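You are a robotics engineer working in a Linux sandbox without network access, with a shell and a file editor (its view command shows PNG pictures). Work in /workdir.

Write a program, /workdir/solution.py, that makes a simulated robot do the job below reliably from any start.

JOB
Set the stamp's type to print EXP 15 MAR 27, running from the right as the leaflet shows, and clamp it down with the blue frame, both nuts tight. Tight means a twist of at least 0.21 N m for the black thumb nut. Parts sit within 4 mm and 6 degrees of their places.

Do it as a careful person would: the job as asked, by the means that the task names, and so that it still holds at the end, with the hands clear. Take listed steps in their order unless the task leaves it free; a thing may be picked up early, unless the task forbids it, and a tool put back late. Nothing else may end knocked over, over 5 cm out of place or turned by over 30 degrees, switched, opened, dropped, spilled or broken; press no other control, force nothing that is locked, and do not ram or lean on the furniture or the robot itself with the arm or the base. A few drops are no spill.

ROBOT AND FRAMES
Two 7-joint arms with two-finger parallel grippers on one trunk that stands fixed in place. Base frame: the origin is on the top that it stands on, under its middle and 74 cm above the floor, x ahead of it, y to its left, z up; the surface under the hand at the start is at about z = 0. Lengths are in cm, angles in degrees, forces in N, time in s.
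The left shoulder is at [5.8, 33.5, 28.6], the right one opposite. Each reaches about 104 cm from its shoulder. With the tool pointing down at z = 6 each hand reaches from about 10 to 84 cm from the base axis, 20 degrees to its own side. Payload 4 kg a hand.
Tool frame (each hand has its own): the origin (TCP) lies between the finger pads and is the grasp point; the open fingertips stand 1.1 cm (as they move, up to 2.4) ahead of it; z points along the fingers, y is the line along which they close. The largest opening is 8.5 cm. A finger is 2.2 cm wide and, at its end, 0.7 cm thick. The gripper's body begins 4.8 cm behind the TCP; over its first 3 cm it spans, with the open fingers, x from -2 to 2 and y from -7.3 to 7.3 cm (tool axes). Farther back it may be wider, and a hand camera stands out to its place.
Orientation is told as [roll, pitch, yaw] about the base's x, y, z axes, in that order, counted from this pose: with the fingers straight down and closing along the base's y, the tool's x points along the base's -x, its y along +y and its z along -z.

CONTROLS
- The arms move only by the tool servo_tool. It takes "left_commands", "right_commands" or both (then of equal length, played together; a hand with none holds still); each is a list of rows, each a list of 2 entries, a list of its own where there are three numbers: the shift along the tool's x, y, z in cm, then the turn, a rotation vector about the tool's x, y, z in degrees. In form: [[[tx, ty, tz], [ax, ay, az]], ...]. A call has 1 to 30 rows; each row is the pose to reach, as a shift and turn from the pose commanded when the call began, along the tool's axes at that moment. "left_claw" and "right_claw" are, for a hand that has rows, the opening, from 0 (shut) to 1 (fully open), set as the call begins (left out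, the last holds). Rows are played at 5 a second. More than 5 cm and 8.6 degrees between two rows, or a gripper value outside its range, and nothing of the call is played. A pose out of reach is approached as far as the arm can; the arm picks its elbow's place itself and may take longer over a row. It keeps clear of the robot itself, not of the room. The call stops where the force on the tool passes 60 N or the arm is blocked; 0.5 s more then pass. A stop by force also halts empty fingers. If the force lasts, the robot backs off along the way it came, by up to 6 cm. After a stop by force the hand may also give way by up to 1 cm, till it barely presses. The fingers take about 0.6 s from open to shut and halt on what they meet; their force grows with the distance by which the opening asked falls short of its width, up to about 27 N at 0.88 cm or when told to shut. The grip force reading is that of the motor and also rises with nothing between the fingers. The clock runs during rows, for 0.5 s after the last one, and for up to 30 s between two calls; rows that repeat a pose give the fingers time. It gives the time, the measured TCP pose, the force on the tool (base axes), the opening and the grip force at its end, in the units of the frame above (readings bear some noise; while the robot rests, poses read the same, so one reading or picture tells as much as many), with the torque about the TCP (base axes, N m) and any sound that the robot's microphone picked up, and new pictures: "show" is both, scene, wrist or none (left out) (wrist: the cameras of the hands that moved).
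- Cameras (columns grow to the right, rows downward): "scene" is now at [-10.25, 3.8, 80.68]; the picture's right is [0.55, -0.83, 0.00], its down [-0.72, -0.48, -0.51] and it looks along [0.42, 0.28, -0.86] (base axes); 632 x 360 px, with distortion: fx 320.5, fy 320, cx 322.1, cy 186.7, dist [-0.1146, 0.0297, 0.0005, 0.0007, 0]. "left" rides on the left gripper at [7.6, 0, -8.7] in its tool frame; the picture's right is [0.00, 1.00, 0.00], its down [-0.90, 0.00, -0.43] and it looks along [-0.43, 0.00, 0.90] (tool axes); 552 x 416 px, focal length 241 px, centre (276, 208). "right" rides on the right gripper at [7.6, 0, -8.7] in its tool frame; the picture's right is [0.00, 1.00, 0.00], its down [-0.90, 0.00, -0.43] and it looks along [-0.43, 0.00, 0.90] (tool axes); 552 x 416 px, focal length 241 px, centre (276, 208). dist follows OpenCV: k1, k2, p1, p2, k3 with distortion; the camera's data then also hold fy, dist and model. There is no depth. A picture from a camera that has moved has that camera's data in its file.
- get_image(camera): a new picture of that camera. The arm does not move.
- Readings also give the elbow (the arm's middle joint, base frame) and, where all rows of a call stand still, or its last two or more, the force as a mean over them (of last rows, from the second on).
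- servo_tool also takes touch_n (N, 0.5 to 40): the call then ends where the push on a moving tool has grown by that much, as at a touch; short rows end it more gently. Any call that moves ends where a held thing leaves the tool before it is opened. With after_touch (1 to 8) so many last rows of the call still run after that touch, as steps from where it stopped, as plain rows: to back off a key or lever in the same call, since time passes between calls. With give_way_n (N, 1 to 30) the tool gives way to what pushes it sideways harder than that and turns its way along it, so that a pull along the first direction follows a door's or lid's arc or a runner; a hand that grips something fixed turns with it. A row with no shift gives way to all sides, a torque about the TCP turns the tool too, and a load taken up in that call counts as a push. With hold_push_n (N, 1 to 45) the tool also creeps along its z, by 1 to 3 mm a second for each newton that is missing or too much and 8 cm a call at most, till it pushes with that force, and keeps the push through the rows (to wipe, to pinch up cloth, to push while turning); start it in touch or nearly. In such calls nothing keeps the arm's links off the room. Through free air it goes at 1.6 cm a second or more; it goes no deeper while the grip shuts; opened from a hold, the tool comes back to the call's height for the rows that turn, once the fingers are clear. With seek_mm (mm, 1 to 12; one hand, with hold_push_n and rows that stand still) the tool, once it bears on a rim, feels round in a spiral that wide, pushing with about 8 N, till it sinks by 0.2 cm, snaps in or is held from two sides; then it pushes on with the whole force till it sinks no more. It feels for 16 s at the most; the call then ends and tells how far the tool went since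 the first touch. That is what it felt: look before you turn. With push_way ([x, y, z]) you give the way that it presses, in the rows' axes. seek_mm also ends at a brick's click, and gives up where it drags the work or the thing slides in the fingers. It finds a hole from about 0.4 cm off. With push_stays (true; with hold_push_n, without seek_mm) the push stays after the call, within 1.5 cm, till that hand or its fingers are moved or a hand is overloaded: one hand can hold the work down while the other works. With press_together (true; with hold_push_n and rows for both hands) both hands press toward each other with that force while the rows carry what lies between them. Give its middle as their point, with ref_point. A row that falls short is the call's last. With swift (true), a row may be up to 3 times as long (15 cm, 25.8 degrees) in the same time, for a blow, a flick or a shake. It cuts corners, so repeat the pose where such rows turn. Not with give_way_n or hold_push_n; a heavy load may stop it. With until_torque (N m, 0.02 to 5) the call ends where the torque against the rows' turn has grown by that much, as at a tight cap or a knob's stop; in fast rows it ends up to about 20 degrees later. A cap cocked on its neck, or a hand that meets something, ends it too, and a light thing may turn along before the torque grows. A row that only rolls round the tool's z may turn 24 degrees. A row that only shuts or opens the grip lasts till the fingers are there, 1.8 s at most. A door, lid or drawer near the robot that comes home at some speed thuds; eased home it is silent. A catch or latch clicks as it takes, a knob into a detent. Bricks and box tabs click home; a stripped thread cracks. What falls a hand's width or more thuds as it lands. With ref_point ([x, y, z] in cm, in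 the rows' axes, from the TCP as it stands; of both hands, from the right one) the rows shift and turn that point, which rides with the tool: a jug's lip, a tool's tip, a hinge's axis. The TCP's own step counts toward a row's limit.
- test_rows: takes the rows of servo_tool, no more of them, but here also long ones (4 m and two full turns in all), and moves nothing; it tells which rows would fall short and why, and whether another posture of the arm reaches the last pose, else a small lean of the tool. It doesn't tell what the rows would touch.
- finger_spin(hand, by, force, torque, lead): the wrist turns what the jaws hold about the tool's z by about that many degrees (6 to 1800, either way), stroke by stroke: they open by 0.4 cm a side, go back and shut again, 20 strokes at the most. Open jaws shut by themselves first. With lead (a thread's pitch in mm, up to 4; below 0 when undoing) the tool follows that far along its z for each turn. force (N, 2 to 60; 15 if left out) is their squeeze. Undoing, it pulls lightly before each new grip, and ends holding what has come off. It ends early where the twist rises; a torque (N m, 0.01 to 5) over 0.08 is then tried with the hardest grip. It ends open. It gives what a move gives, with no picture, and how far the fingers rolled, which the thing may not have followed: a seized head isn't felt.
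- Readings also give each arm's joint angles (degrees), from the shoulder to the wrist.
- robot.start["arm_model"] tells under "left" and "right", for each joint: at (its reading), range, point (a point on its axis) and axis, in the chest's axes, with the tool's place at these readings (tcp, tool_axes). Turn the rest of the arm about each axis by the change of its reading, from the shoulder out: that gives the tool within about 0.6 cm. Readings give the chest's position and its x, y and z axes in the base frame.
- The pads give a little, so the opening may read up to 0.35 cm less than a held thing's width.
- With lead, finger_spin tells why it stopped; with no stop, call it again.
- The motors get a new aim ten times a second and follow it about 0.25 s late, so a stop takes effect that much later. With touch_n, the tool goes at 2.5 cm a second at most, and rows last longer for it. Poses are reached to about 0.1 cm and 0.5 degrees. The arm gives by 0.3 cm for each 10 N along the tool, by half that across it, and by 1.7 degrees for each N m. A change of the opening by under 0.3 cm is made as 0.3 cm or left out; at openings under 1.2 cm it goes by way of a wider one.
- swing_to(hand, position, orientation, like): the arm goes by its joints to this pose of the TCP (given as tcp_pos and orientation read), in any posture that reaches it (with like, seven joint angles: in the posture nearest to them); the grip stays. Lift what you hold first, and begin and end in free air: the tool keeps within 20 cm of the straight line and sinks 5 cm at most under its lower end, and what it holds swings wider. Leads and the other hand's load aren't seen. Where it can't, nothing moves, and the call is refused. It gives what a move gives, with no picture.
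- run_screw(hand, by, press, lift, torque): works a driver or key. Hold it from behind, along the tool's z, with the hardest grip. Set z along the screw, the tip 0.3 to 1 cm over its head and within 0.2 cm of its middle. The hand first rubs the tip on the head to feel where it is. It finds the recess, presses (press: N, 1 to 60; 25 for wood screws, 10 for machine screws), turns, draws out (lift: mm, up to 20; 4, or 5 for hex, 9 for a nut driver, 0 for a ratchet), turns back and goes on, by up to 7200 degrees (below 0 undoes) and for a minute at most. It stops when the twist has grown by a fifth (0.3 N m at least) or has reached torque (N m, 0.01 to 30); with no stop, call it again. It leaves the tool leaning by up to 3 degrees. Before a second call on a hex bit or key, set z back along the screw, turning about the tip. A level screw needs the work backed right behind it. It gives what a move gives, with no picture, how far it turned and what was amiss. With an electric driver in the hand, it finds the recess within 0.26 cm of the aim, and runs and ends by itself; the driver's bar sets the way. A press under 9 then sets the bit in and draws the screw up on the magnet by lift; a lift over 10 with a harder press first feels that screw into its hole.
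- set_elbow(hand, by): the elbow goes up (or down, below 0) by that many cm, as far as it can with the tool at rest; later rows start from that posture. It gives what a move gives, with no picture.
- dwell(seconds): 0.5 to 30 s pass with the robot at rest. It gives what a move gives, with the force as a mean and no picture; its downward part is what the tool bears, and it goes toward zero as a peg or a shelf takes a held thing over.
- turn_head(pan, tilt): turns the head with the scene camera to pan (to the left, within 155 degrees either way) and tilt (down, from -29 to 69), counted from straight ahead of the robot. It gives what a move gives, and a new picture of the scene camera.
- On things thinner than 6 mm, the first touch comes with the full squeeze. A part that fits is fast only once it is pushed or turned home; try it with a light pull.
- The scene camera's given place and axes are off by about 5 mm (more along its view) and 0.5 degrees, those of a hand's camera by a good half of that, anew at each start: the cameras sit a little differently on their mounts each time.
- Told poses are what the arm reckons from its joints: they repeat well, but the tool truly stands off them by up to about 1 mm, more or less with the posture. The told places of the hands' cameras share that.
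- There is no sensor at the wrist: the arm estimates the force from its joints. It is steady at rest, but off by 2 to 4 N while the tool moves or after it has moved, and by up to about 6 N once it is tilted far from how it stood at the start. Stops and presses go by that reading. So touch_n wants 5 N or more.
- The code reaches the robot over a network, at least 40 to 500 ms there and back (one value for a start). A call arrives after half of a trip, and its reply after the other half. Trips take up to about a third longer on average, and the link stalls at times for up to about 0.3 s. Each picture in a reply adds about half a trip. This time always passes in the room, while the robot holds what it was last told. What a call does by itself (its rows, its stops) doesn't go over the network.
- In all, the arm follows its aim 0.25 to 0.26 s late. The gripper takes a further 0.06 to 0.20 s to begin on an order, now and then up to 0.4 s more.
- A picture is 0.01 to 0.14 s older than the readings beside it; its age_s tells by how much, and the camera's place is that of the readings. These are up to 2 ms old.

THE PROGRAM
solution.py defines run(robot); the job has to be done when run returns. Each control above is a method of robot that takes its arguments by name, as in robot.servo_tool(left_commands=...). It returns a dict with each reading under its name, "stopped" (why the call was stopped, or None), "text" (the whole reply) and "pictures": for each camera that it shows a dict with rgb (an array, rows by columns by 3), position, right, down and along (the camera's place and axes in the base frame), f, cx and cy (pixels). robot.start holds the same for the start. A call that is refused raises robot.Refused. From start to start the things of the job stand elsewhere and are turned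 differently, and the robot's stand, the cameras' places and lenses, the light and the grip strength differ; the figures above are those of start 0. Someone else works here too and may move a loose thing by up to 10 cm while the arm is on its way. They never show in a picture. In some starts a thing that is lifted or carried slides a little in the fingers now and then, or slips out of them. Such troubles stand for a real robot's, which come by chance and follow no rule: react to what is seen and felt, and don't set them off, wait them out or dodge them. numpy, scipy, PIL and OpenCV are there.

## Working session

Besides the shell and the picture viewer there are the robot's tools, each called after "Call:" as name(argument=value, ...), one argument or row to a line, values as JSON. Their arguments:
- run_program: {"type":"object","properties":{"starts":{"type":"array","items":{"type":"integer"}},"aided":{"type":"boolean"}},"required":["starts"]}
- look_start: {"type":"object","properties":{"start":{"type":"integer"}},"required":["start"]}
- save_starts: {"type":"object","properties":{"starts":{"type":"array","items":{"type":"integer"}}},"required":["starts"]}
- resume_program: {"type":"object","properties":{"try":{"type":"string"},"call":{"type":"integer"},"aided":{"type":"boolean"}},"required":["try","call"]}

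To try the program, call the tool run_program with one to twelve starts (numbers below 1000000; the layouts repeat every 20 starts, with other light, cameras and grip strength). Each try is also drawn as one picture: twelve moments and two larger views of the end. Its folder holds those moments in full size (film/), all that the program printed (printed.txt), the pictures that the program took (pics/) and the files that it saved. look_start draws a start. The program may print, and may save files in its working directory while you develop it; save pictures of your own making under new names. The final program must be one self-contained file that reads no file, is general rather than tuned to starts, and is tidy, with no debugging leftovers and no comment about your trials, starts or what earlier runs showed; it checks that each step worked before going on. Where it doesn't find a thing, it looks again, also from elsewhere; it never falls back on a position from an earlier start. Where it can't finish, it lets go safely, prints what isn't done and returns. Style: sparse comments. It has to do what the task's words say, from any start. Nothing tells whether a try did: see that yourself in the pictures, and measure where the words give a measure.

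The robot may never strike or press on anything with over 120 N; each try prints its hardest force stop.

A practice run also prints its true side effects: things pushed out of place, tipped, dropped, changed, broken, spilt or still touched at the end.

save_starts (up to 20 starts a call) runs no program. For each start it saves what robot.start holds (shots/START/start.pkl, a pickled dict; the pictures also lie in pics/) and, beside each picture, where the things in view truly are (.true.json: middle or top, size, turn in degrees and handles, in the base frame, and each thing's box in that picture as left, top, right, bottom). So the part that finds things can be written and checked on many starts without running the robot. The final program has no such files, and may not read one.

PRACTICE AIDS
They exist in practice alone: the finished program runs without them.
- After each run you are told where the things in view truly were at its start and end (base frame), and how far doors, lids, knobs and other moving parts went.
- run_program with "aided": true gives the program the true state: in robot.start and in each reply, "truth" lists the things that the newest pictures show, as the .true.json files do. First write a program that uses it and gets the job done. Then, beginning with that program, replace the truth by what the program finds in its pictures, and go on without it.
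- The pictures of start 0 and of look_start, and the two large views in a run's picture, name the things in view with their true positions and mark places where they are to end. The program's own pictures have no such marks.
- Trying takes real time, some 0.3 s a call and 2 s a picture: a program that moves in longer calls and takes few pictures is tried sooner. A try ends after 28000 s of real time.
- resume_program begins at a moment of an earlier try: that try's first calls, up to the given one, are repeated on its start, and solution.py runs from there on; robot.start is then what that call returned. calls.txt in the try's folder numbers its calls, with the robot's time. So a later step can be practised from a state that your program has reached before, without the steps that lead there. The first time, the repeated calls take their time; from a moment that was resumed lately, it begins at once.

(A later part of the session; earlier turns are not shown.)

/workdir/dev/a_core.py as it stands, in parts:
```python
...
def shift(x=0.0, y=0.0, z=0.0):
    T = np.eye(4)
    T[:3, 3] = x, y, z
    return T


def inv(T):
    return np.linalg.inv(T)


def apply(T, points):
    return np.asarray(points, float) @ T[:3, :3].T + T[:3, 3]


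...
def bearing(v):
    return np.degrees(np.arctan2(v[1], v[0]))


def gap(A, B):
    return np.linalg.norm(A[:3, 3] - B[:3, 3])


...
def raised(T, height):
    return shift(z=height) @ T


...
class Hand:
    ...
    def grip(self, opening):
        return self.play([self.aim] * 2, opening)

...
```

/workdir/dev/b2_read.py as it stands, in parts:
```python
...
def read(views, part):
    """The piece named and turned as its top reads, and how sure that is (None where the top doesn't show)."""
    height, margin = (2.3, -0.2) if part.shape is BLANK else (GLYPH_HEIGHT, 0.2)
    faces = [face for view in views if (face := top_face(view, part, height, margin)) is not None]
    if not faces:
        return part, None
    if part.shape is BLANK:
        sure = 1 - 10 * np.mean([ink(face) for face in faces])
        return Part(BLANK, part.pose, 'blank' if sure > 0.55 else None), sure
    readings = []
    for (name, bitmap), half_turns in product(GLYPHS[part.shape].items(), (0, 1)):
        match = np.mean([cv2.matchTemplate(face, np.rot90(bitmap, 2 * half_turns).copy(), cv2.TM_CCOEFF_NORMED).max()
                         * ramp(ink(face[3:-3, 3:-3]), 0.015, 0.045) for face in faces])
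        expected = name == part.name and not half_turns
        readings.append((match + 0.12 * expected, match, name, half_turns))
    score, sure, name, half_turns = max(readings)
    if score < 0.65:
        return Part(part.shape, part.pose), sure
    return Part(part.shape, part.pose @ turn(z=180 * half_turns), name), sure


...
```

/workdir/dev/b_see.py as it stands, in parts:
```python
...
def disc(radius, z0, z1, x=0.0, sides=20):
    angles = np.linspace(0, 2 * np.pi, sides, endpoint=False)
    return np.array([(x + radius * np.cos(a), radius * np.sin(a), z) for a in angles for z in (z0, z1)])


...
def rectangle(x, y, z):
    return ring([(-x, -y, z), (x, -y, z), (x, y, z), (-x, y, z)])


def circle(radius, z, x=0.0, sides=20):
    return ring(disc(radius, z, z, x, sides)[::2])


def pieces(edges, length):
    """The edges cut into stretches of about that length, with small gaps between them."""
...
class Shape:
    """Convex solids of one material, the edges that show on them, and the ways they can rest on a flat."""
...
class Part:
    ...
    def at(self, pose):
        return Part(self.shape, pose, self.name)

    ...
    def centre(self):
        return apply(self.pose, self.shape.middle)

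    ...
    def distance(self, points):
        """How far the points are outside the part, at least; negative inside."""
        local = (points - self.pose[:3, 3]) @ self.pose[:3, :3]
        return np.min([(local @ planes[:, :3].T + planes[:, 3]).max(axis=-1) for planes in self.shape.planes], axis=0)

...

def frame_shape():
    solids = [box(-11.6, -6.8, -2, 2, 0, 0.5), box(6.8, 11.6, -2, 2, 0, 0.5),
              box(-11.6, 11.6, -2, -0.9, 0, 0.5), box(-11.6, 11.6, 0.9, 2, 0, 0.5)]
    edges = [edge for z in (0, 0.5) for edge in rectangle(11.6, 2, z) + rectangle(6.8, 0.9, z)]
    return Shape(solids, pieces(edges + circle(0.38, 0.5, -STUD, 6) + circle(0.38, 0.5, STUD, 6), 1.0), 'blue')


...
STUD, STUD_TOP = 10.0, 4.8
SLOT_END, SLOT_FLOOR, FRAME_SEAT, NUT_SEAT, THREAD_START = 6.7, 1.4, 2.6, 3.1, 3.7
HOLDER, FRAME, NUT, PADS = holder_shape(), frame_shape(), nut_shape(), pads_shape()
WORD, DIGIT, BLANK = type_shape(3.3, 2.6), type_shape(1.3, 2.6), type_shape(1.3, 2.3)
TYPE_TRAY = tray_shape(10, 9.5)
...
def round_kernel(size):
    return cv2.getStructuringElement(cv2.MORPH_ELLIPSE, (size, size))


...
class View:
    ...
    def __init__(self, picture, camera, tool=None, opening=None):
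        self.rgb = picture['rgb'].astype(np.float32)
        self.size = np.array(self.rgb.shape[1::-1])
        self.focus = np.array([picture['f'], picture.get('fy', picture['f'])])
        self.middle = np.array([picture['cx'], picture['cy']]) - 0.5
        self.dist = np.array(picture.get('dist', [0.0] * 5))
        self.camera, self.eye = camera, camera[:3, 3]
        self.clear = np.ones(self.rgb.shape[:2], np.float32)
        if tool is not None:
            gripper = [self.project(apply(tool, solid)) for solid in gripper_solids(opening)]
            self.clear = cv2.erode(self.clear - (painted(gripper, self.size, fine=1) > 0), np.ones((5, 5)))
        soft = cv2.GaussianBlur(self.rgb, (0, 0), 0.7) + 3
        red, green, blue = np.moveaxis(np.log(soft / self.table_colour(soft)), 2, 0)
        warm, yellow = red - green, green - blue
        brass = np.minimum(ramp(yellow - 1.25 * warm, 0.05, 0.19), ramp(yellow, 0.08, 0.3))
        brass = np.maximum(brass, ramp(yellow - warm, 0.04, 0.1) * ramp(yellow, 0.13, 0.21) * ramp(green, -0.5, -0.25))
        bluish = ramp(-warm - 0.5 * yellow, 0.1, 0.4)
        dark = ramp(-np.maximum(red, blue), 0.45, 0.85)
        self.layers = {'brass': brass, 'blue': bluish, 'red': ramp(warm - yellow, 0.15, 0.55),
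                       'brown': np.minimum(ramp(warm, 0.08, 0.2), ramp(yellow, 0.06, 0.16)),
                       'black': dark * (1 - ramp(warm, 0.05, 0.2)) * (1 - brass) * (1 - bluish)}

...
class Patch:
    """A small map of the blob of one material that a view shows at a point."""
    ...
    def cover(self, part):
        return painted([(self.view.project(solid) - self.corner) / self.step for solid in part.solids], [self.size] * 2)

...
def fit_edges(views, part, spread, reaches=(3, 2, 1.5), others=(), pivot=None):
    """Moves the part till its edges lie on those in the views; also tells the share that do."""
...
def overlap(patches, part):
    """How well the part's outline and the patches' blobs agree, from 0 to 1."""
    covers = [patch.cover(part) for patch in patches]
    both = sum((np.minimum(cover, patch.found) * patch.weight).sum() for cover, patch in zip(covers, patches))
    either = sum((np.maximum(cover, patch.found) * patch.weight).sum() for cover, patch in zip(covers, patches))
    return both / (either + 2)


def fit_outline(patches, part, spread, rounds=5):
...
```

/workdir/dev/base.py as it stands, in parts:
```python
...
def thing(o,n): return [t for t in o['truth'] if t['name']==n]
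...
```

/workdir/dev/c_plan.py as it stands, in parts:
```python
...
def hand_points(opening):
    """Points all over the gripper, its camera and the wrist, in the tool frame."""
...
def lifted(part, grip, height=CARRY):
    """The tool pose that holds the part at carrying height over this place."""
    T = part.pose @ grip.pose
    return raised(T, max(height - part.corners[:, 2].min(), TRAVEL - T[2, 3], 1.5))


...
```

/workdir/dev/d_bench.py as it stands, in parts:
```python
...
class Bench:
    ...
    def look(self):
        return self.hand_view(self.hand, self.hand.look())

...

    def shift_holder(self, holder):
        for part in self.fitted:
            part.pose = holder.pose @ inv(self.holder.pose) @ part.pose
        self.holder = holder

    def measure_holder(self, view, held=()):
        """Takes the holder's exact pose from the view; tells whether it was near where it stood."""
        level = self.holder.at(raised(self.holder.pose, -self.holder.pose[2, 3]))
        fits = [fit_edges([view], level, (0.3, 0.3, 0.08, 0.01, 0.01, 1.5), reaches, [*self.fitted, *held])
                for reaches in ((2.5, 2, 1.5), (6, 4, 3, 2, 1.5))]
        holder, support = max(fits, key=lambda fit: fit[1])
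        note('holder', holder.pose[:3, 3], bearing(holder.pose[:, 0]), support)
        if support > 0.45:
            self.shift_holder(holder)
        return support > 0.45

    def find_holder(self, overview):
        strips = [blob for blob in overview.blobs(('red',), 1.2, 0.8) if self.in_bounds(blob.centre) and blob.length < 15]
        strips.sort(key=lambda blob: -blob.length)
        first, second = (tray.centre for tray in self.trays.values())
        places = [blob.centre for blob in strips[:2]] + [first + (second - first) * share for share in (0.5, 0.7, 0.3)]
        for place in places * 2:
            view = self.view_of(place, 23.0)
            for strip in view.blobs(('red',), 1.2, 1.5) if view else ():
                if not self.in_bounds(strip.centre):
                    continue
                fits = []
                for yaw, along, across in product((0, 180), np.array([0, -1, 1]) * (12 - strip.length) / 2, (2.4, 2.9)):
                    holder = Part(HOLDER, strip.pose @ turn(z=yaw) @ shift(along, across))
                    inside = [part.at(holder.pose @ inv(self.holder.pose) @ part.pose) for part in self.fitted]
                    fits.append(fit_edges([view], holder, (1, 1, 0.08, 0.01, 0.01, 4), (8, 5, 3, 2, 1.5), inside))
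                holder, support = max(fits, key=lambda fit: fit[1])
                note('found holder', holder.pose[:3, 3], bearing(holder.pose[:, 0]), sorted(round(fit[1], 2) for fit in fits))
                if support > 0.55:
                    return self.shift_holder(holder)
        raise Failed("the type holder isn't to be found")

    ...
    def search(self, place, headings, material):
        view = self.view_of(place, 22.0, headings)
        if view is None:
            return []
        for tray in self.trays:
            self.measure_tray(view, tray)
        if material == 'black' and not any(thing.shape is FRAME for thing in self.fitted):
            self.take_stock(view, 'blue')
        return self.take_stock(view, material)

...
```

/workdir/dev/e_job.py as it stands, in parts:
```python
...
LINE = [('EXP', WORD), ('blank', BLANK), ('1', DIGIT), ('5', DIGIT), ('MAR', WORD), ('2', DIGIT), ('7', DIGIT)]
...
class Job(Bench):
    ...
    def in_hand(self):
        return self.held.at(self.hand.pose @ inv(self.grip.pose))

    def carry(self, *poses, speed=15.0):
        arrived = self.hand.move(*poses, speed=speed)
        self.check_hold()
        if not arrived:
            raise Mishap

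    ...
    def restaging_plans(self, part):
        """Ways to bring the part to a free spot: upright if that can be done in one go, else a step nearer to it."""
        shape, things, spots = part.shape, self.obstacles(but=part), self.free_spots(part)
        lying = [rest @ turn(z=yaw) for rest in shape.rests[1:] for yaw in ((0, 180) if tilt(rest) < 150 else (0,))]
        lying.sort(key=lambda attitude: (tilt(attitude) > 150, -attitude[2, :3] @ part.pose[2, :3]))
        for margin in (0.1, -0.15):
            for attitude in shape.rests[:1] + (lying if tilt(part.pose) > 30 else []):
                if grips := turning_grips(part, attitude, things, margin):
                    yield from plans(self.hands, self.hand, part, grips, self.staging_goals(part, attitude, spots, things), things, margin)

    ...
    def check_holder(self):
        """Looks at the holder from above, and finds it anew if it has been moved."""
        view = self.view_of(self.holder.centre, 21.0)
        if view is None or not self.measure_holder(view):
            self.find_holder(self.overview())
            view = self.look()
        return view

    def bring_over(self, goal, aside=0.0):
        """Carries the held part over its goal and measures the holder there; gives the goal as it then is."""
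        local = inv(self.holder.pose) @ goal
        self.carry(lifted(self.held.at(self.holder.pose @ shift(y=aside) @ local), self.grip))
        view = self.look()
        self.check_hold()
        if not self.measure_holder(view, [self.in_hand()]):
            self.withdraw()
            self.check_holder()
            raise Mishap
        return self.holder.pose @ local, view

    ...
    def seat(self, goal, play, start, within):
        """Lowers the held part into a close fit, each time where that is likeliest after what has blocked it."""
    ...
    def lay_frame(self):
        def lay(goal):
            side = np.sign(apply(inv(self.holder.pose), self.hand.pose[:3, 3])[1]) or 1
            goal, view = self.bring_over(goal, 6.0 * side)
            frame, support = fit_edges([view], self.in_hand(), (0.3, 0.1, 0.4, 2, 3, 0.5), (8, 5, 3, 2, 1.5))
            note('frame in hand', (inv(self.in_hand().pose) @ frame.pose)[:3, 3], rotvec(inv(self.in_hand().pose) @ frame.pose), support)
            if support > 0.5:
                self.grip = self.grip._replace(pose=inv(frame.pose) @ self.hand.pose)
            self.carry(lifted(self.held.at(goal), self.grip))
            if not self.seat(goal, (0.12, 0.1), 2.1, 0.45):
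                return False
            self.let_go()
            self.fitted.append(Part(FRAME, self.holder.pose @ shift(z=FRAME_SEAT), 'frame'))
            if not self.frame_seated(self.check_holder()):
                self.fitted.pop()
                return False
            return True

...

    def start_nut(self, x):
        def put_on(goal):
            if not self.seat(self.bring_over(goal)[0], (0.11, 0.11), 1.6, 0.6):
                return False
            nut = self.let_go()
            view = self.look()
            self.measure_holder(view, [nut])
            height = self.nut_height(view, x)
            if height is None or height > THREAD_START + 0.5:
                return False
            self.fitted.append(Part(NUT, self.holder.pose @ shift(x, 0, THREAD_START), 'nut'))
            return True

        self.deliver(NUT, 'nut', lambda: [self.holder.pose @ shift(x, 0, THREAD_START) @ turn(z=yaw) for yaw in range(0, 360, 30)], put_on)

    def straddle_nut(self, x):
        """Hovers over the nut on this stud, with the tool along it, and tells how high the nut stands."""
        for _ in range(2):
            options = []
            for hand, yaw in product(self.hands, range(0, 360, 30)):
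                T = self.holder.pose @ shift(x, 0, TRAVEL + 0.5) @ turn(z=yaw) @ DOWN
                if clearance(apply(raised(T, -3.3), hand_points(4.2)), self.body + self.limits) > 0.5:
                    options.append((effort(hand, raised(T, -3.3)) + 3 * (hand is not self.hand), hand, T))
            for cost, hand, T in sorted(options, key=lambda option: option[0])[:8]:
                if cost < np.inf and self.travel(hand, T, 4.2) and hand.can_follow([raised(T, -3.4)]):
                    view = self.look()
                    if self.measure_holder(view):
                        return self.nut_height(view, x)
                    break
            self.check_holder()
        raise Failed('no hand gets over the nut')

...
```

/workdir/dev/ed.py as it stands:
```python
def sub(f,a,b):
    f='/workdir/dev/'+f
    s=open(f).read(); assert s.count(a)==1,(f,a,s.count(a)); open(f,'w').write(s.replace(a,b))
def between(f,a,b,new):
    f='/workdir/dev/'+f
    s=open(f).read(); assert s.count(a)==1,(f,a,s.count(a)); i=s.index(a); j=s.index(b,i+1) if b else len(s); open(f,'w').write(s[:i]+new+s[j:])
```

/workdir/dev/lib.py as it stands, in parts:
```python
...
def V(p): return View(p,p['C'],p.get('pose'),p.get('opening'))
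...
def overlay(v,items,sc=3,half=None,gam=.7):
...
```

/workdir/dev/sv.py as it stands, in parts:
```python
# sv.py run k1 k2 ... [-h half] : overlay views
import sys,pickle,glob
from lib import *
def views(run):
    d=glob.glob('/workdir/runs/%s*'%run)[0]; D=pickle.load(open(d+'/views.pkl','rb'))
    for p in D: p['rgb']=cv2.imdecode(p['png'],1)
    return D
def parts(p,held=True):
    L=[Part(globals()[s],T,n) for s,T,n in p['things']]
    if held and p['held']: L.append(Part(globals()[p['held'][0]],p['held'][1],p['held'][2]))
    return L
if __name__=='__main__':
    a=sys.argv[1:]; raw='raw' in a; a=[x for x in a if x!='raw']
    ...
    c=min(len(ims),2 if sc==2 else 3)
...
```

```bash
cd /workdir/dev; cat y4.out | grep -v "^('"; cat > sm.py <<'E'
import sys,glob,re
for d in sorted(glob.glob('/workdir/runs/%s*'%sys.argv[1])):
    L=open(d+'/log.txt').read().split('\n'); out=[]; step=''; low={}; hs=[]; cf=[]
    for l in L:
        if 'STEP' in l: step=l.split('STEP')[1].strip().replace('putting the ','').replace('tightening the ','T-').replace('laying the ','').replace(' on','').replace('type ','')
        elif 'lowered' in l: low[step]=low.get(step,0)+1
        elif '* holder' in l: hs.append(float(l.split()[-1]))
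        if '* confirm' in l:
            m=float(l.split()[-1]); cf.append(m)
        if 'SLIP' in l: out.append('%s:SLIP%s'%(step,re.sub(r'\.\d+','',l[l.index('['):])))
        if 'mishap' in l: out.append(step+':mishap')
        if 'REFUSED' in l: out.append(step+':REFUSED')
        if re.search(r'#\d+ test',l): out.append(step+':short')
        if '* inspect' in l: out.append('%s:insp%s'%(step,l.split()[-1]))
        if '* plan' in l:
            a=l.split(); i=a.index('lean')
            if float(a[i+1])>1 or float(a[i+2])>1: out.append('%s:lean%.0f/%.0f'%(step,float(a[i+1]),float(a[i+2])))
        if 'found holder' in l and step!='finding the things': out.append(step+':refind')
        if re.search('blocked|passed|out of reach',l) and l.startswith('#') and ' test ' not in l: out.append(step+':'+l.split()[0]+'BLOCK')
        if 'Traceback' in l: out.append('CRASH')
    o=[]
    for x in out:
        if o and o[-1][0]==x: o[-1][1]+=1
        else: o.append([x,1])
    print(d.split('/')[-1],L[-2][-9:],'hold %.2f'%min(hs or [0]),'conf %.2f'%min(cf or [0]),{k:v for k,v in low.items() if v>1},' '.join(x+('x%d'%n if n>1 else '') for x,n in o))
E
python sm.py 019; python sm.py 018_start0;  sed -n '/STEP tightening/,$p' ../runs/019_start15/log.txt | cut -c1-330 | head -14
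```

```text
1 WORD 2 [24.893 27.268  1.655] 118 ['X']
13.051109790802002
019_start15  real 724 hold 0.58 conf 0.78 {'blank': 6, '5': 2} blank:lean8/8 blank:SLIP[20 -0 7] blank:mishap blank:insp1.09 blank:lean8/8 blank:lean52/38 blank:SLIP[19 7 6] blank:mishap blank:insp1.08 blank:lean30/60 blank:short blank:lean38/52 blank:mishap blank:lean38/52 5:lean30/30 7:lean6/6 frame:lean3/3 right nut:lean3/3
019_start18  real 905 hold 0.59 conf 1.05 {} 
019_start2 real 1015 hold 0.76 conf 0.95 {'left nut': 9} 5:lean6/6 7:lean6/6
019_start3  real 974 hold 0.72 conf 0.01 {'EXP': 2, 'left nut': 2} EXP:SLIP[28 13 7] EXP:mishap EXP:insp1.05 EXP:lean57/45 EXP:lean8/8 EXP:mishap 5:lean3/3 7:lean9/9 left nut:mishap
019_start4 real 1147 hold 0.62 conf 0.65 {'blank': 3} EXP:insp1.14 blank:insp0.91 blank:mishap blank:lean15/15 blank:mishap blank:insp0.87 blank:lean8/8 blank:mishap 1:SLIP[30 20 6] 1:mishap 2:SLIP[30 16 7] 2:mishap
019_start5 real 1228 hold 0.56 conf 0.72 {'EXP': 3, 'blank': 2, 'left nut': 11} EXP:lean3/3 EXP:SLIP[19 -12 7] EXP:mishap EXP:insp1.08 EXP:lean42/60 EXP:short EXP:lean46/45 EXP:short EXP:lean39/52 EXP:lean38/52 EXP:mishap EXP:lean38/52 blank:SLIP[21 13 7] blank:mishap blank:insp1.08 2:SLIP[27 14 7] 2:mishap 7:SLIP[27 28 6] 7:mishap
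019_start6 real 1001 hold 0.64 conf 0.93 {} blank:REFUSED blank:lean12/12 5:lean6/6
019_start7  real 939 hold 0.71 conf 0.97 {'right nut': 2} 5:lean6/6 7:lean3/3
018_start0  real 843 hold 0.67 conf 0.89 {'setting the 7': 2} setting the blank:lean12/12 setting the 1:lean9/9 setting the 5:lean21/21 setting the 2:lean3/3 setting the 7:lean8/8 left nut:insp1.04 left nut:lean3/3
  * STEP tightening the right nut
#359 652s servo r [21.13, -4.04, 15.0] [-0.1, -10.3, -120.0] F[-0.2, 1.0, 1.1] o8.51 J[73, 22, 14, 113, -6, 56, 5] E[11, -18, 67] _claw=1.0   
#360 653s servo r [21.12, -4.03, 14.99] [-0.1, -10.3, -120.0] F[-0.2, 1.0, 1.2] o8.51 J[73, 22, 14, 113, -6, 56, 5] E[11, -18, 67]  LOOK59  
  * holder [21.71 -2.97 -0.03] -171.38 0.58
#362 656s servo r [21.12, -4.03, 14.99] [-0.1, -10.3, -120.0] F[-0.3, 0.9, 1.0] o8.51 J[73, 22, 14, 113, -6, 56, 5] E[11, -18, 67] _claw=1.0   
#363 657s servo r [21.12, -4.03, 14.99] [-0.1, -10.3, -120.0] F[-0.2, 1.0, 1.1] o8.51 J[73, 22, 14, 113, -6, 56, 5] E[11, -18, 67]  LOOK60  
  * holder [21.72 -2.97 -0.07] -171.28 0.62
#364 659s servo r [21.11, -3.98, 20.04] [-0.2, -10.2, -120.0] F[1.4, -0.2, 0.4] o8.51 J[75, 18, 17, 108, -5, 65, 4] E[10, -21, 69]    
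#365 663s swing r [37.53, -38.52, 61.61] [-0.3, 29.9, 169.9] F[-0.2, -0.4, 0.2] o8.51 J[-9, -12, 1, 66, 0, 96, 0] E[-3, -32, 70]    
cpu 25 real 724
```

```bash
cd /workdir/runs; for s in 2 5; do sed -n '/STEP putting the left/,/STEP tight/p' 019_start$s/log.txt | sed -E 's/ J\[[^]]*\] E\[[^]]*\]//' | grep -E '^  \*|^  T|LOOK' | cut -c1-130 | awk '/^  T/{t=$0; next} {if(t) print t; t=""; print}' ; grep 'T type holder' 019_start$s/log.txt | tail -1; done
```

```text
  * STEP putting the left nut on
  * plan nut left lean 0.00 0.00 width 2.75 5.55 cost 0
#219 527s servo l [29.18, -22.46, 8.72] [-0.2, 0.1, 117.8] F[1.0, 0.8, 2.6] o5.53  LOOK36  
  * confirm nut nut [29.17 -22.53 1.30] [0.00 0.00 0.00] 0.00 1.09
  T nut1 [29.2, -22.5, 1.3] -180.0 1
  * gripped 2.69 2.75 [0.01 0.01 -0.01]
  T nut1 [24.9, 15.9, 6.7] -148.0 1
#226 540s servo l [24.89, 15.81, 8.71] [-0.1, 0.1, 149.9] F[0.9, -1.0, 0.8] o2.69  LOOK37  
  T nut1 [24.9, 15.8, 6.7] -148.0 1
  * holder [24.92 6.07 -0.05] -89.83 0.78
  T nut1 [25.0, 16.0, 5.5] -147.0 1
  * lowered nut [-0.05 -0.00 1.11] [0.40 -0.60 2.00]
  T nut1 [24.9, 16.1, 5.5] -147.0 1
  * lowered nut [-0.01 0.01 1.12] [0.70 -1.10 2.70]
  T nut1 [24.8, 16.0, 5.5] -145.0 1
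  * lowered nut [-0.00 0.02 1.09] [-1.00 0.40 0.00]
  T nut1 [25.0, 16.2, 5.5] -145.0 2
  * lowered nut [-0.03 0.01 1.08] [0.20 1.40 3.30]
  T nut1 [24.8, 16.1, 5.5] -145.0 2
  * lowered nut [-0.01 -0.02 1.03] [0.20 0.10 4.20]
  T nut1 [25.0, 16.0, 5.5] -144.0 2
  * lowered nut [0.03 -0.01 1.06] [1.30 -1.10 2.00]
  T nut1 [24.9, 16.3, 5.5] -144.0 2
  * lowered nut [0.01 -0.00 1.07] [-0.40 0.60 3.10]
  T nut1 [24.8, 16.1, 5.5] -144.0 2
  * lowered nut [-0.03 -0.04 1.07] [-1.10 -0.30 3.70]
  T nut1 [25.0, 15.8, 4.4] -144.0 0
  * lowered nut [-0.05 0.03 -0.04] [0.20 -1.80 1.20]
#256 576s servo l [24.92, 15.87, 9.41] [-0.3, -0.3, 150.2] F[2.2, 0.3, 0.1] o4.32  LOOK38  
  * holder [24.93 5.79 -0.13] -89.76 0.81
  * nut height [-10.02 0.06 3.73] 0.91
  * STEP tightening the left nut
  T type holder [24.9, 5.8, 2.4] -90.0 0
  * STEP putting the left nut on
  * plan nut left lean 0.00 0.00 width 2.75 5.55 cost 0
#368 856s servo l [31.23, -32.82, 8.66] [0.1, 0.0, 104.9] F[0.2, 1.4, 0.9] o5.59  LOOK63  
  * confirm nut nut [31.21 -32.83 1.30] [0.02 0.00 0.00] 0.00 1.07
  * gripped 2.69 2.75 [-0.03 0.06 0.05]
  T nut1 [33.8, -15.6, 6.7] -161.0 0
#376 870s servo l [33.79, -15.68, 8.72] [0.1, 0.1, 124.7] F[0.5, 1.5, -1.9] o2.69  LOOK64  
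  * holder [24.07 -13.93 -0.04] 169.83 0.75
  T nut1 [33.8, -15.6, 5.4] -161.0 0
  * lowered nut [-0.04 0.09 1.08] [-1.10 2.80 2.00]
  T nut1 [33.9, -15.6, 5.5] -161.0 2
  * lowered nut [-0.03 -0.01 1.16] [0.20 1.80 1.80]
  T nut1 [33.8, -15.6, 5.4] -162.0 2
  * lowered nut [-0.06 0.06 1.09] [-0.10 1.20 1.40]
  T nut1 [34.0, -15.8, 5.5] -166.0 6
  * lowered nut [-0.11 -0.11 1.10] [-0.30 -1.30 -0.20]
  T nut1 [34.0, -15.7, 5.5] -166.0 6
  * lowered nut [-0.09 -0.10 1.10] [-1.20 0.60 1.40]
  T nut1 [33.9, -15.4, 5.5] -166.0 6
  * lowered nut [0.04 0.03 1.16] [-0.20 2.60 0.10]
  T nut1 [33.8, -15.7, 5.4] -166.0 6
  * lowered nut [-0.02 0.03 1.01] [-1.00 1.70 1.80]
  T nut1 [34.0, -15.6, 5.5] -166.0 6
  * lowered nut [0.01 -0.04 1.13] [1.00 1.70 2.30]
  T nut1 [33.8, -15.7, 5.4] -166.0 6
  * lowered nut [-0.06 0.07 1.00] [-1.20 1.90 0.30]
  T nut1 [33.8, -15.5, 5.5] -166.0 6
  * lowered nut [0.01 -0.04 1.16] [-0.20 1.60 0.80]
  T nut1 [33.7, -15.6, 4.5] -166.0 6
  * lowered nut [0.04 -0.09 0.12] [4.10 -1.80 3.80]
  T nut1 [33.7, -15.6, 4.4] -166.0 0
#414 928s servo l [33.64, -15.63, 9.34] [-0.1, -0.2, 124.7] F[0.5, 1.9, -0.3] o4.32  LOOK65  
  * holder [24.05 -13.90 -0.07] 169.81 0.72
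  * nut height [-9.89 0.02 3.86] 0.99
  * STEP tightening the left nut
  T type holder [23.9, -13.8, 2.4] 170.0 0
```

```bash
cd /workdir/dev; python - <<'E'
from sv import *
ims=[]
for run,k in(('019_start2',37),('019_start5',64),('019_start2',38),('019_start5',65)):
    p=views(run)[k]; v=V(p); P=parts(p); im=overlay(v,[P[2]],2); ims.append(im[60:700,250:850])
cv2.imwrite('/tmp/v.png',np.vstack([np.hstack(ims[:2]),np.hstack(ims[2:])])[...,::-1])
E
```

```text
(no output)
```

View /tmp/v.png

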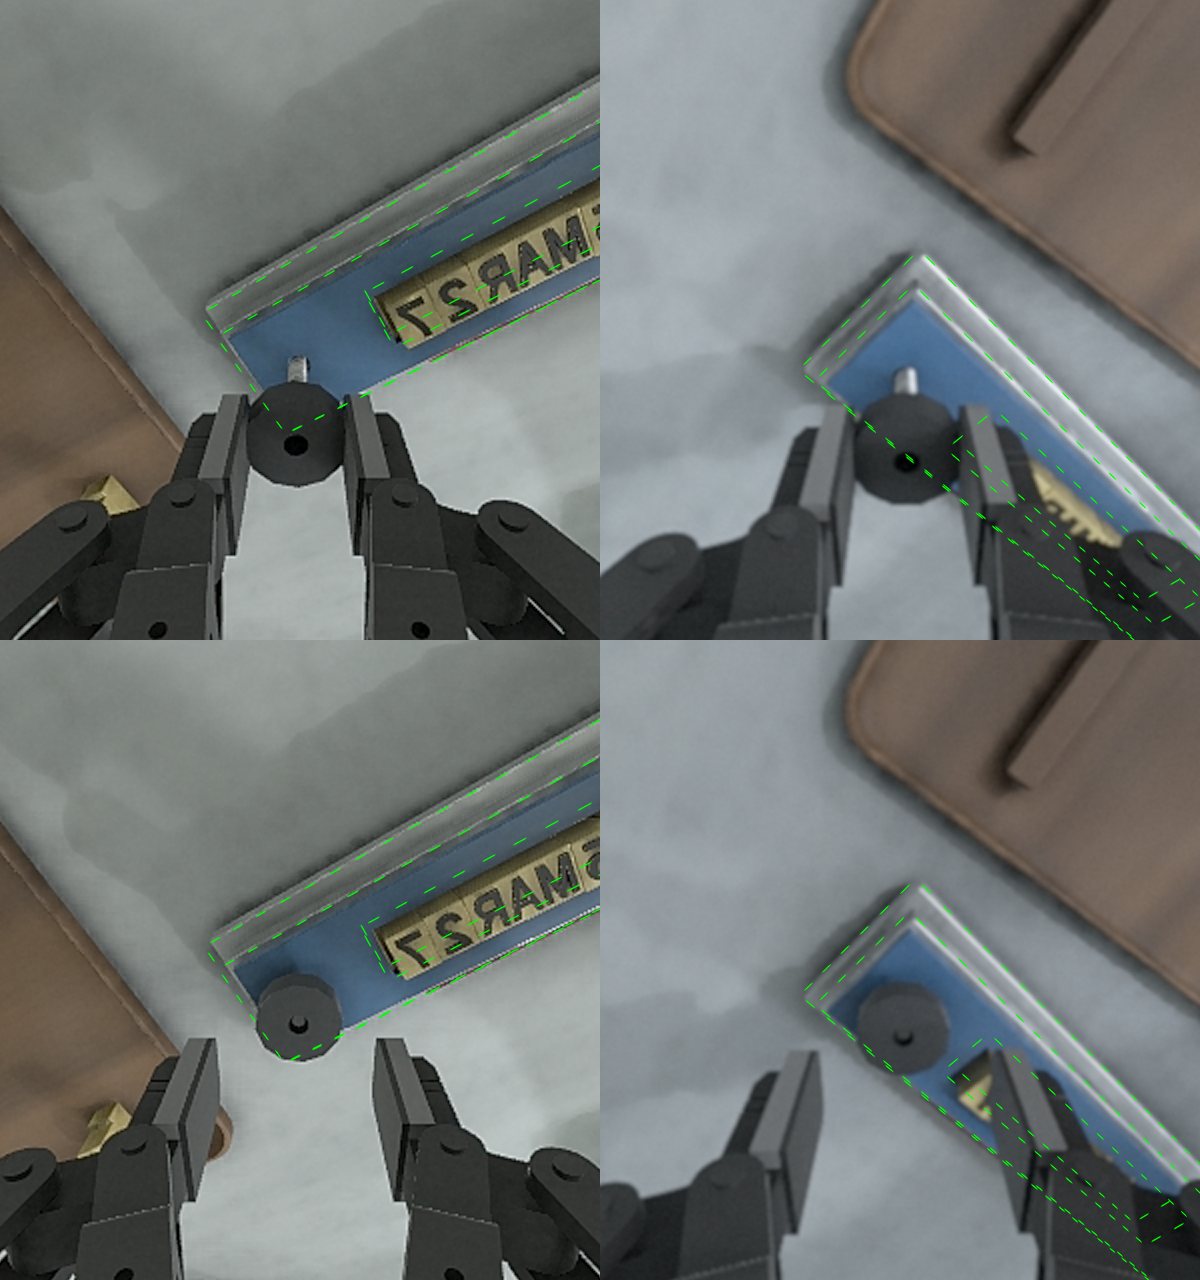

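```bash
cd /workdir/runs; f(){ sed -E 's/ J\[[^]]*\] E\[[^]]*\]//' | cut -c1-150; }; sed -n '/STEP type blank/,/STEP type 1/p' 019_start4/log.txt | grep -E '^  \*|LOOK' | grep -v 'confirm [0-9AM]\|tray' | f | sed -E 's/servo.*LOOK/LOOK/' | head -42; echo; for r in 15 5 3; do grep -B7 'mishap' 019_start$r/log.txt | f | awk 'BEGIN{RS="--\n"} !/SLIP/{print}' ; done
```

```text
  * STEP type blank
  * plan blank right lean 0.00 0.00 width 1.60 4.40 cost 0
#48 88s LOOK11  
  * confirm blank blank [24.19 22.87 1.75] [0.05 0.04 0.00] 2.81 1.12
  * gripped 1.61 1.60 [-0.05 0.01 0.01]
#56 102s LOOK12  
  * holder [21.48 -10.64 -0.08] -178.10 0.77
  * lowered blank [0.01 0.02 0.10] [0.60 -0.20 1.10]
#64 114s LOOK13  
  * holder [21.46 -10.67 -0.08] -177.99 0.76
  * confirm blank None [18.75 -10.73 2.47] [0.04 0.04 0.00] 0.06 0.91
#67 120s LOOK14  
  * holder [21.48 -10.70 -0.05] -177.85 0.76
  * confirm EXP EXP [16.53 -10.83 2.65] [0.10 0.06 0.00] 0.09 1.08
#70 122s LOOK15  
  * blob [19.12 -11.15 1.80] 2.08 (4 [18.59 -10.66 2.60] -2.52 0.00) 0.95
#73 126s LOOK16  
#76 128s LOOK17  
#79 131s LOOK18  
  * inspect 3 (blank [18.74 -10.76 2.45] -176.68 0.00) 0.91
  * plan blank right lean 0.00 0.00 width 1.60 4.40 cost 0
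#83 138s LOOK19  
  * confirm blank None [18.74 -10.71 2.45] [-0.01 0.05 0.00] 1.12 0.85
  * mishap
  * plan None right lean 15.00 15.00 width 1.60 4.40 cost 12.06
#87 142s LOOK20  
  * confirm None None [18.71 -10.73 2.45] [-0.03 -0.02 0.00] 0.75 0.65
  * mishap
#90 148s LOOK21  
  * holder [21.44 -10.70 -0.05] -177.77 0.74
#93 150s LOOK22  
  * blob [19.11 -11.16 1.80] 2.24 (4 [18.60 -10.67 2.60] -3.83 0.00) 0.96
#96 156s LOOK23  
  * blob [29.90 25.48 1.80] 4.40 (4 [29.79 25.61 1.90] -85.05 0.00) 1.33
#99 159s LOOK24  
#102 163s LOOK25  
#109 176s LOOK27  
#112 180s LOOK28  
  * blob [19.38 -10.26 1.80] 2.01 (blank [18.64 -10.62 2.45] 0.25 0.00) 0.91
#115 184s LOOK29  
#118 187s LOOK30  
#121 190s LOOK31  

#154 279s servo r [13.72, 6.8, 9.21] [-0.1, 0.0, -119.8] F[0.0, -1.2, -1.2] o3.81    
#155 280s servo r [13.71, 6.8, 9.21] [-0.1, 0.0, -119.8] F[0.2, -1.1, -1.1] o3.81  LOOK27  
  * confirm None None [14.02 7.30 0.65] [0.02 0.06 0.00] 0.06 1.08
  * plan None right lean 37.50 52.50 width 1.60 4.40 cost 15.20
#157 284s servo r [15.13, 9.2, 8.73] [0.1, -37.5, -120.2] F[2.0, 0.0, 1.5] o4.40 _claw=0.52   
#159 285s servo r [15.13, 9.19, 8.7] [0.1, -37.4, -120.3] F[1.7, -0.9, 1.8] o4.40  LOOK28  
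  * confirm None blank [14.02 7.32 0.65] [0.00 0.02 0.00] 0.35 0.84
  * mishap

#78 160s servo r [30.12, 1.05, 9.21] [0.1, 52.8, 150.2] F[3.8, 0.8, -0.4] o4.39  LOOK17  
  * confirm None None [32.11 -0.25 1.65] [0.11 -0.19 0.00] 1.54 1.00
  * plan None right lean 37.50 52.50 width 1.60 4.40 cost 14.70
#80 166s servo r [33.2, 1.93, 8.76] [4.4, -36.2, -123.0] F[0.3, -1.2, 0.5] o4.39 _claw=0.52   
#81 167s servo r [33.34, 1.9, 8.73] [0.2, -37.6, -118.6] F[0.6, -0.6, 0.2] o4.39 _claw=0.52   
#83 169s servo r [33.33, 1.9, 8.73] [0.3, -37.6, -118.6] F[0.7, -0.7, 0.1] o4.39  LOOK18  
  * confirm None EXP [32.12 -0.09 1.65] [0.01 0.15 0.00] 180.00 0.91
  * mishap

#56 100s servo r [33.96, 2.55, 9.28] [0.1, -45.1, -90.1] F[-1.6, 1.0, 0.1] o4.88    
#57 101s servo r [33.95, 2.55, 9.26] [0.1, -45.1, -90.1] F[-1.6, 1.0, 0.2] o4.88  LOOK12  
  * confirm None None [33.95 0.25 1.30] [-0.05 0.07 0.00] 0.79 1.09
  * plan None right lean 7.50 7.50 width 3.30 6.10 cost 0.14
#59 105s servo r [33.82, 0.5, 8.8] [0.1, -7.8, -90.6] F[0.2, -0.6, 1.1] o6.17 _claw=0.72   
#61 106s servo r [33.83, 0.51, 8.8] [0.1, -7.8, -90.6] F[0.3, -0.6, 1.2] o6.17  LOOK13  
  * confirm None EXP [33.91 0.27 1.30] [-0.04 0.02 0.00] 0.22 1.13
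  * mishap

  * nut height [10.02 -0.03 3.12] 1.08
  * STEP putting the left nut on
  * plan nut left lean 0.00 0.00 width 2.75 5.55 cost 0
#256 571s servo l [27.13, -21.16, 8.67] [0.1, 0.1, 128.7] F[0.0, 0.1, -1.1] o5.51 _claw=0.65   
  T nut1 [24.0, -15.1, 1.3] -169.0 0
#258 572s servo l [27.14, -21.13, 8.69] [0.2, 0.1, 128.7] F[0.1, 0.2, -1.1] o5.51  LOOK45  
  * confirm nut nut [26.99 -21.24 1.30] [-0.10 -0.04 0.00] 0.00 0.01
  * mishap
```

```bash
cd /workdir/runs; g(){ sed -E 's/ J\[[^]]*\] E\[[^]]*\]//' | grep -E '^  \*|^  T' | grep -v 'confirm\|tray\|blob' | cut -c1-130 | awk '/^  T/{t=$0; next} {if(t) print t; t=""; print}'; }; sed -n '/STEP type blank/,/STEP type 1/p' 019_start15/log.txt | g
```

```text
  * STEP type blank
  * plan blank right lean 7.50 7.50 width 1.30 4.10 cost 0.14
  T blank type [16.2, 31.2, 1.8] -89.0 0
  * gripped 1.28 1.30 [-0.01 0.11 0.01]
  T blank type [22.0, 7.1, 1.2] -30.0 0
  * lowered blank [0.05 -0.10 0.03] [-0.40 0.60 0.20]
  * plan blank right lean 0.00 0.00 width 1.60 4.40 cost 0
  T blank type [22.0, 7.2, 1.2] -31.0 1
  * gripped 1.61 1.60 [0.03 0.03 0.03]
  T blank type [20.5, 10.0, 0.7] -101.0 90
  * SLIP blank [20.03 -0.51 7.12]
  * mishap
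  * holder [21.71 -3.03 -0.09] -171.47 0.66
  * inspect 3 (None [20.41 10.02 0.65] -105.30 90.00) 1.09
  * plan None right lean 7.50 7.50 width 2.20 5.00 cost 5.64
  T blank type [20.5, 10.0, 0.7] 179.0 90
  * gripped 2.20 2.20 [0.02 -0.03 0.02]
  T blank type [20.0, 7.3, 0.7] 63.0 90
  * lowered None [-0.05 0.02 0.06] [1.40 -0.10 1.40]
  T blank type [20.0, 7.3, 0.7] 150.0 90
  * plan None right lean 52.50 37.50 width 1.60 4.40 cost 14.70
  T blank type [20.0, 7.4, 0.7] -133.0 90
  * gripped 1.61 1.60 [0.01 -0.05 -0.02]
  T blank type [20.0, 7.3, 1.2] -120.0 0
  * lowered None [-0.03 -0.07 -0.02] [0.50 -0.50 1.10]
  * plan blank right lean 0.00 0.00 width 1.60 4.40 cost 0
  * gripped 1.61 1.60 [-0.02 -0.03 0.01]
  T blank type [20.6, 8.7, 0.7] 59.0 90
  * SLIP blank [19.93 7.27 6.65]
  * mishap
  * holder [21.66 -3.03 -0.11] -171.47 0.70
  * inspect 3 (None [20.59 8.72 0.65] 58.66 90.00) 1.08
  * plan None right lean 30.00 60.00 width 1.60 4.40 cost 17.12
  * plan None right lean 0.00 0.00 width 2.20 5.00 cost 5.50
  T blank type [20.7, 8.7, 0.7] 125.0 90
  * gripped 2.20 2.20 [0.01 -0.00 0.00]
  T blank type [14.0, 7.3, 0.7] 70.0 90
  * lowered None [0.03 0.02 0.01] [0.00 -0.70 1.60]
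  T blank type [14.0, 7.3, 0.7] -120.0 90
  * plan None right lean 37.50 52.50 width 1.60 4.40 cost 15.20
  * mishap
  * plan blank right lean 37.50 52.50 width 1.60 4.40 cost 15.20
  T blank type [14.1, 7.3, 0.7] -127.0 90
  * gripped 1.61 1.60 [-0.00 0.03 0.01]
  T blank type [14.1, 7.2, 1.2] 0.0 0
  * lowered blank [0.04 0.04 0.05] [2.70 -1.10 3.80]
  * plan blank right lean 0.00 0.00 width 1.60 4.40 cost 0
  T blank type [14.1, 7.2, 1.2] 0.0 1
  * gripped 1.61 1.60 [0.06 -0.03 0.02]
  T blank type [19.4, -3.3, 7.1] 8.0 0
  * holder [21.68 -3.03 -0.14] -171.72 0.75
  T blank type [19.4, -3.3, 2.6] 8.0 0
  * lowered blank [-0.07 0.01 0.19] [0.80 0.70 4.80]
  T blank type [19.1, -3.3, 2.6] 8.0 0
  * holder [21.68 -3.05 -0.14] -171.54 0.70
  * STEP type 1
```

```bash
cd /workdir/dev; python - <<'E'
from ed import *
sub('b2_read.py',"return Part(BLANK, part.pose, 'blank' if sure > 0.55 else None), sure","return Part(BLANK, part.pose, 'blank' if sure > 0.55 else part.name), sure")
sub('b_see.py',"def frame_shape():",'''def clamped_shape():
    """The holder with the frame on it."""
    top = pieces(rectangle(11.6, 2, NUT_SEAT) + rectangle(6.8, 0.9, NUT_SEAT), 0.7)
    return Shape(HOLDER.solids + [solid + [0, 0, FRAME_SEAT] for solid in FRAME.solids], np.r_[HOLDER.edges, top])


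def frame_shape():''')
sub('b_see.py',"WORD, DIGIT, BLANK =","CLAMPED, STUD_END = clamped_shape(), Shape([disc(0.29, NUT_SEAT - 0.1, STUD_TOP)], material='bare')\nWORD, DIGIT, BLANK =")
sub('b_see.py',"'blue': bluish, 'red'","'blue': bluish, 'bare': 1 - bluish, 'red'")
between('d_bench.py',"        level = self.holder.at(","        return support > 0.45",'''        level = Part(self.holder_shape(), raised(self.holder.pose, -self.holder.pose[2, 3]))
        near, far = (fit_edges([view], level, (0.3, 0.3, 0.08, 0.01, 0.01, 1.5), reaches, [*self.fitted, *held])
                     for reaches in ((2.5, 2, 1.5), (6, 4, 3, 2, 1.5)))
        holder, support = far if far[1] > near[1] + 0.02 else near
        note('holder', holder.pose[:3, 3], bearing(holder.pose[:, 0]), support)
        if support > 0.45:
            self.shift_holder(holder)
''')
sub('d_bench.py','''    def shift_holder(self, holder):
        for part in self.fitted:
            part.pose = holder.pose @ inv(self.holder.pose) @ part.pose
        self.holder = holder
''','''    def framed(self):
        return any(part.shape is FRAME for part in self.fitted)

    def holder_shape(self):
        return CLAMPED if self.framed() else HOLDER

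    def shift_holder(self, holder):
        for part in self.fitted:
            part.pose = holder.pose @ inv(self.holder.pose) @ part.pose
        self.holder = Part(HOLDER, holder.pose)
''')
sub('d_bench.py',"holder = Part(HOLDER, strip.pose","holder = Part(self.holder_shape(), strip.pose")
sub('d_bench.py',"not any(thing.shape is FRAME for thing in self.fitted)","not self.framed()")
between('e_job.py','    def bring_over','        view = self.look()','''    def bring_over(self, goal, aside=(0, 0)):
        """Carries the held part over its goal, or beside it, and measures the holder; gives the goal as it then is."""
        local = inv(self.holder.pose) @ goal
        self.carry(lifted(self.held.at(shift(*aside[:2]) @ goal), self.grip))
''')
sub('e_job.py','''            side = np.sign(apply(inv(self.holder.pose), self.hand.pose[:3, 3])[1]) or 1
            goal, view = self.bring_over(goal, 6.0 * side)
''','''            across = self.holder.pose[:3, 1]
            goal, view = self.bring_over(goal, np.copysign(6, across @ (self.hand.pose - goal)[:3, 3]) * across)
''')
sub('e_job.py','''            if not self.seat(self.bring_over(goal)[0], (0.11, 0.11), 1.6, 0.6):
                return False
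''','''            goal, view = self.bring_over(goal, -2.2 * (goal @ self.grip.pose)[:3, 0])
            goal = shift(*self.stud_offset(view, x)) @ goal
            self.carry(lifted(self.held.at(goal), self.grip), speed=8)
            if not self.seat(goal, (0.11, 0.11), 1.6, 0.6):
                return False
''')
sub('e_job.py','''    def start_nut(self, x):''','''    def stud_offset(self, view, x):
        """How far this stud shows, against the frame, from where the holder's pose puts it."""
        stud = Part(STUD_END, self.holder.pose @ shift(x))
        patch = Patch(view, 'bare', stud.centre, 1.6, [self.in_hand()])
        patch.weight *= cv2.erode(patch.cover(self.fitted[len(LINE)]), round_kernel(9))
        seen = fit_outline([patch], stud, (0.2, 0.2, 0.01, 0.01, 0.01, 0.01), rounds=8)
        note('stud', seen.centre, seen.centre - stud.centre, overlap([patch], seen))
        return (seen.centre - stud.centre) * (overlap([patch], seen) > 0.55 and gap(seen.pose, stud.pose) < 0.5)

    def start_nut(self, x):''')
sub('e_job.py',"hand_points(4.2)), self.body + self.limits)","hand_points(4.2)), self.limits)")
sub('e_job.py',"for margin in (0.1, -0.15):","for margin in (0.1, -0.15, -0.35):")
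E
cat > y6.py <<'E'
from sv import *
def note(*a): pass
import lib; lib.note=note
ims=[]
for d in sorted(glob.glob('/workdir/runs/%s*'%sys.argv[1])):
    D=views(d.split('/')[-1]); fin=[t['centre'] for k,t in D[-1]['truth'].items() if k.startswith('nut')]
    for p in D:
        if p['held'] and p['held'][0]=='NUT':
            P=parts(p); v=V(p); j=Job.__new__(Job); j.holder=P[2]; j.fitted=[q for q in P[3:-1] if P[2].distance(q.centre[None])[0]<1.5]; j.in_hand=lambda: P[-1]
            j.measure_holder(v,[P[-1]]); x=10*np.sign(apply(inv(j.holder.pose),P[-1].centre)[0])
            s=apply(j.holder.pose,[x,0,0]); o=j.stud_offset(v,x); t=min(fin,key=lambda c:np.linalg.norm(c[:2]-s[:2]))
            R_=p['pose'][:2,:2]; print(d[-10:],x,(s[:2]-t[:2])@R_,((s+o)[:2]-t[:2])@R_)
            ims.append(overlay(v,[Part(Shape([disc(.29,3,4.8)],pieces(circle(.28,4.8,sides=8)+circle(.28,3.1,sides=8),1)),shift(*o)@j.holder.pose@shift(x))],4,25))
while len(ims)%6: ims.append(ims[0]*0)
cv2.imwrite('/tmp/v.png',np.vstack([np.hstack(ims[i:i+6]) for i in range(0,len(ims),6)])[...,::-1])
E
python y6.py 019; python build.py
```

```text
19_start15 10.0 [0.011 0.065] [0.113 0.126]
19_start18 10.0 [ 0.03  -0.109] [ 0.026 -0.003]
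19_start18 -10.0 [ 0.024 -0.022] [0.08  0.017]
019_start2 10.0 [-0.074 -0.127] [ 0.095 -0.076]
019_start2 -10.0 [ 0.032 -0.301] [ 0.266 -0.025]
019_start3 10.0 [ 0.015 -0.162] [ 0.154 -0.044]
019_start3 -10.0 [ 0.183 -0.042] [ 0.211 -0.014]
019_start4 10.0 [-0.043 -0.118] [ 0.01  -0.066]
019_start4 -10.0 [-0.092 -0.046] [-0.099 -0.009]
019_start5 10.0 [ 0.117 -0.088] [ 0.185 -0.044]
019_start5 -10.0 [ 0.202 -0.125] [0.128 0.033]
019_start6 10.0 [-0.08  -0.131] [0.041 0.009]
019_start6 -10.0 [ 0.066 -0.049] [ 0.091 -0.138]
019_start7 10.0 [-0.092 -0.112] [ 0.112 -0.043]
019_start7 -10.0 [ 0.225 -0.022] [ 0.178 -0.085]
1758 lines
```

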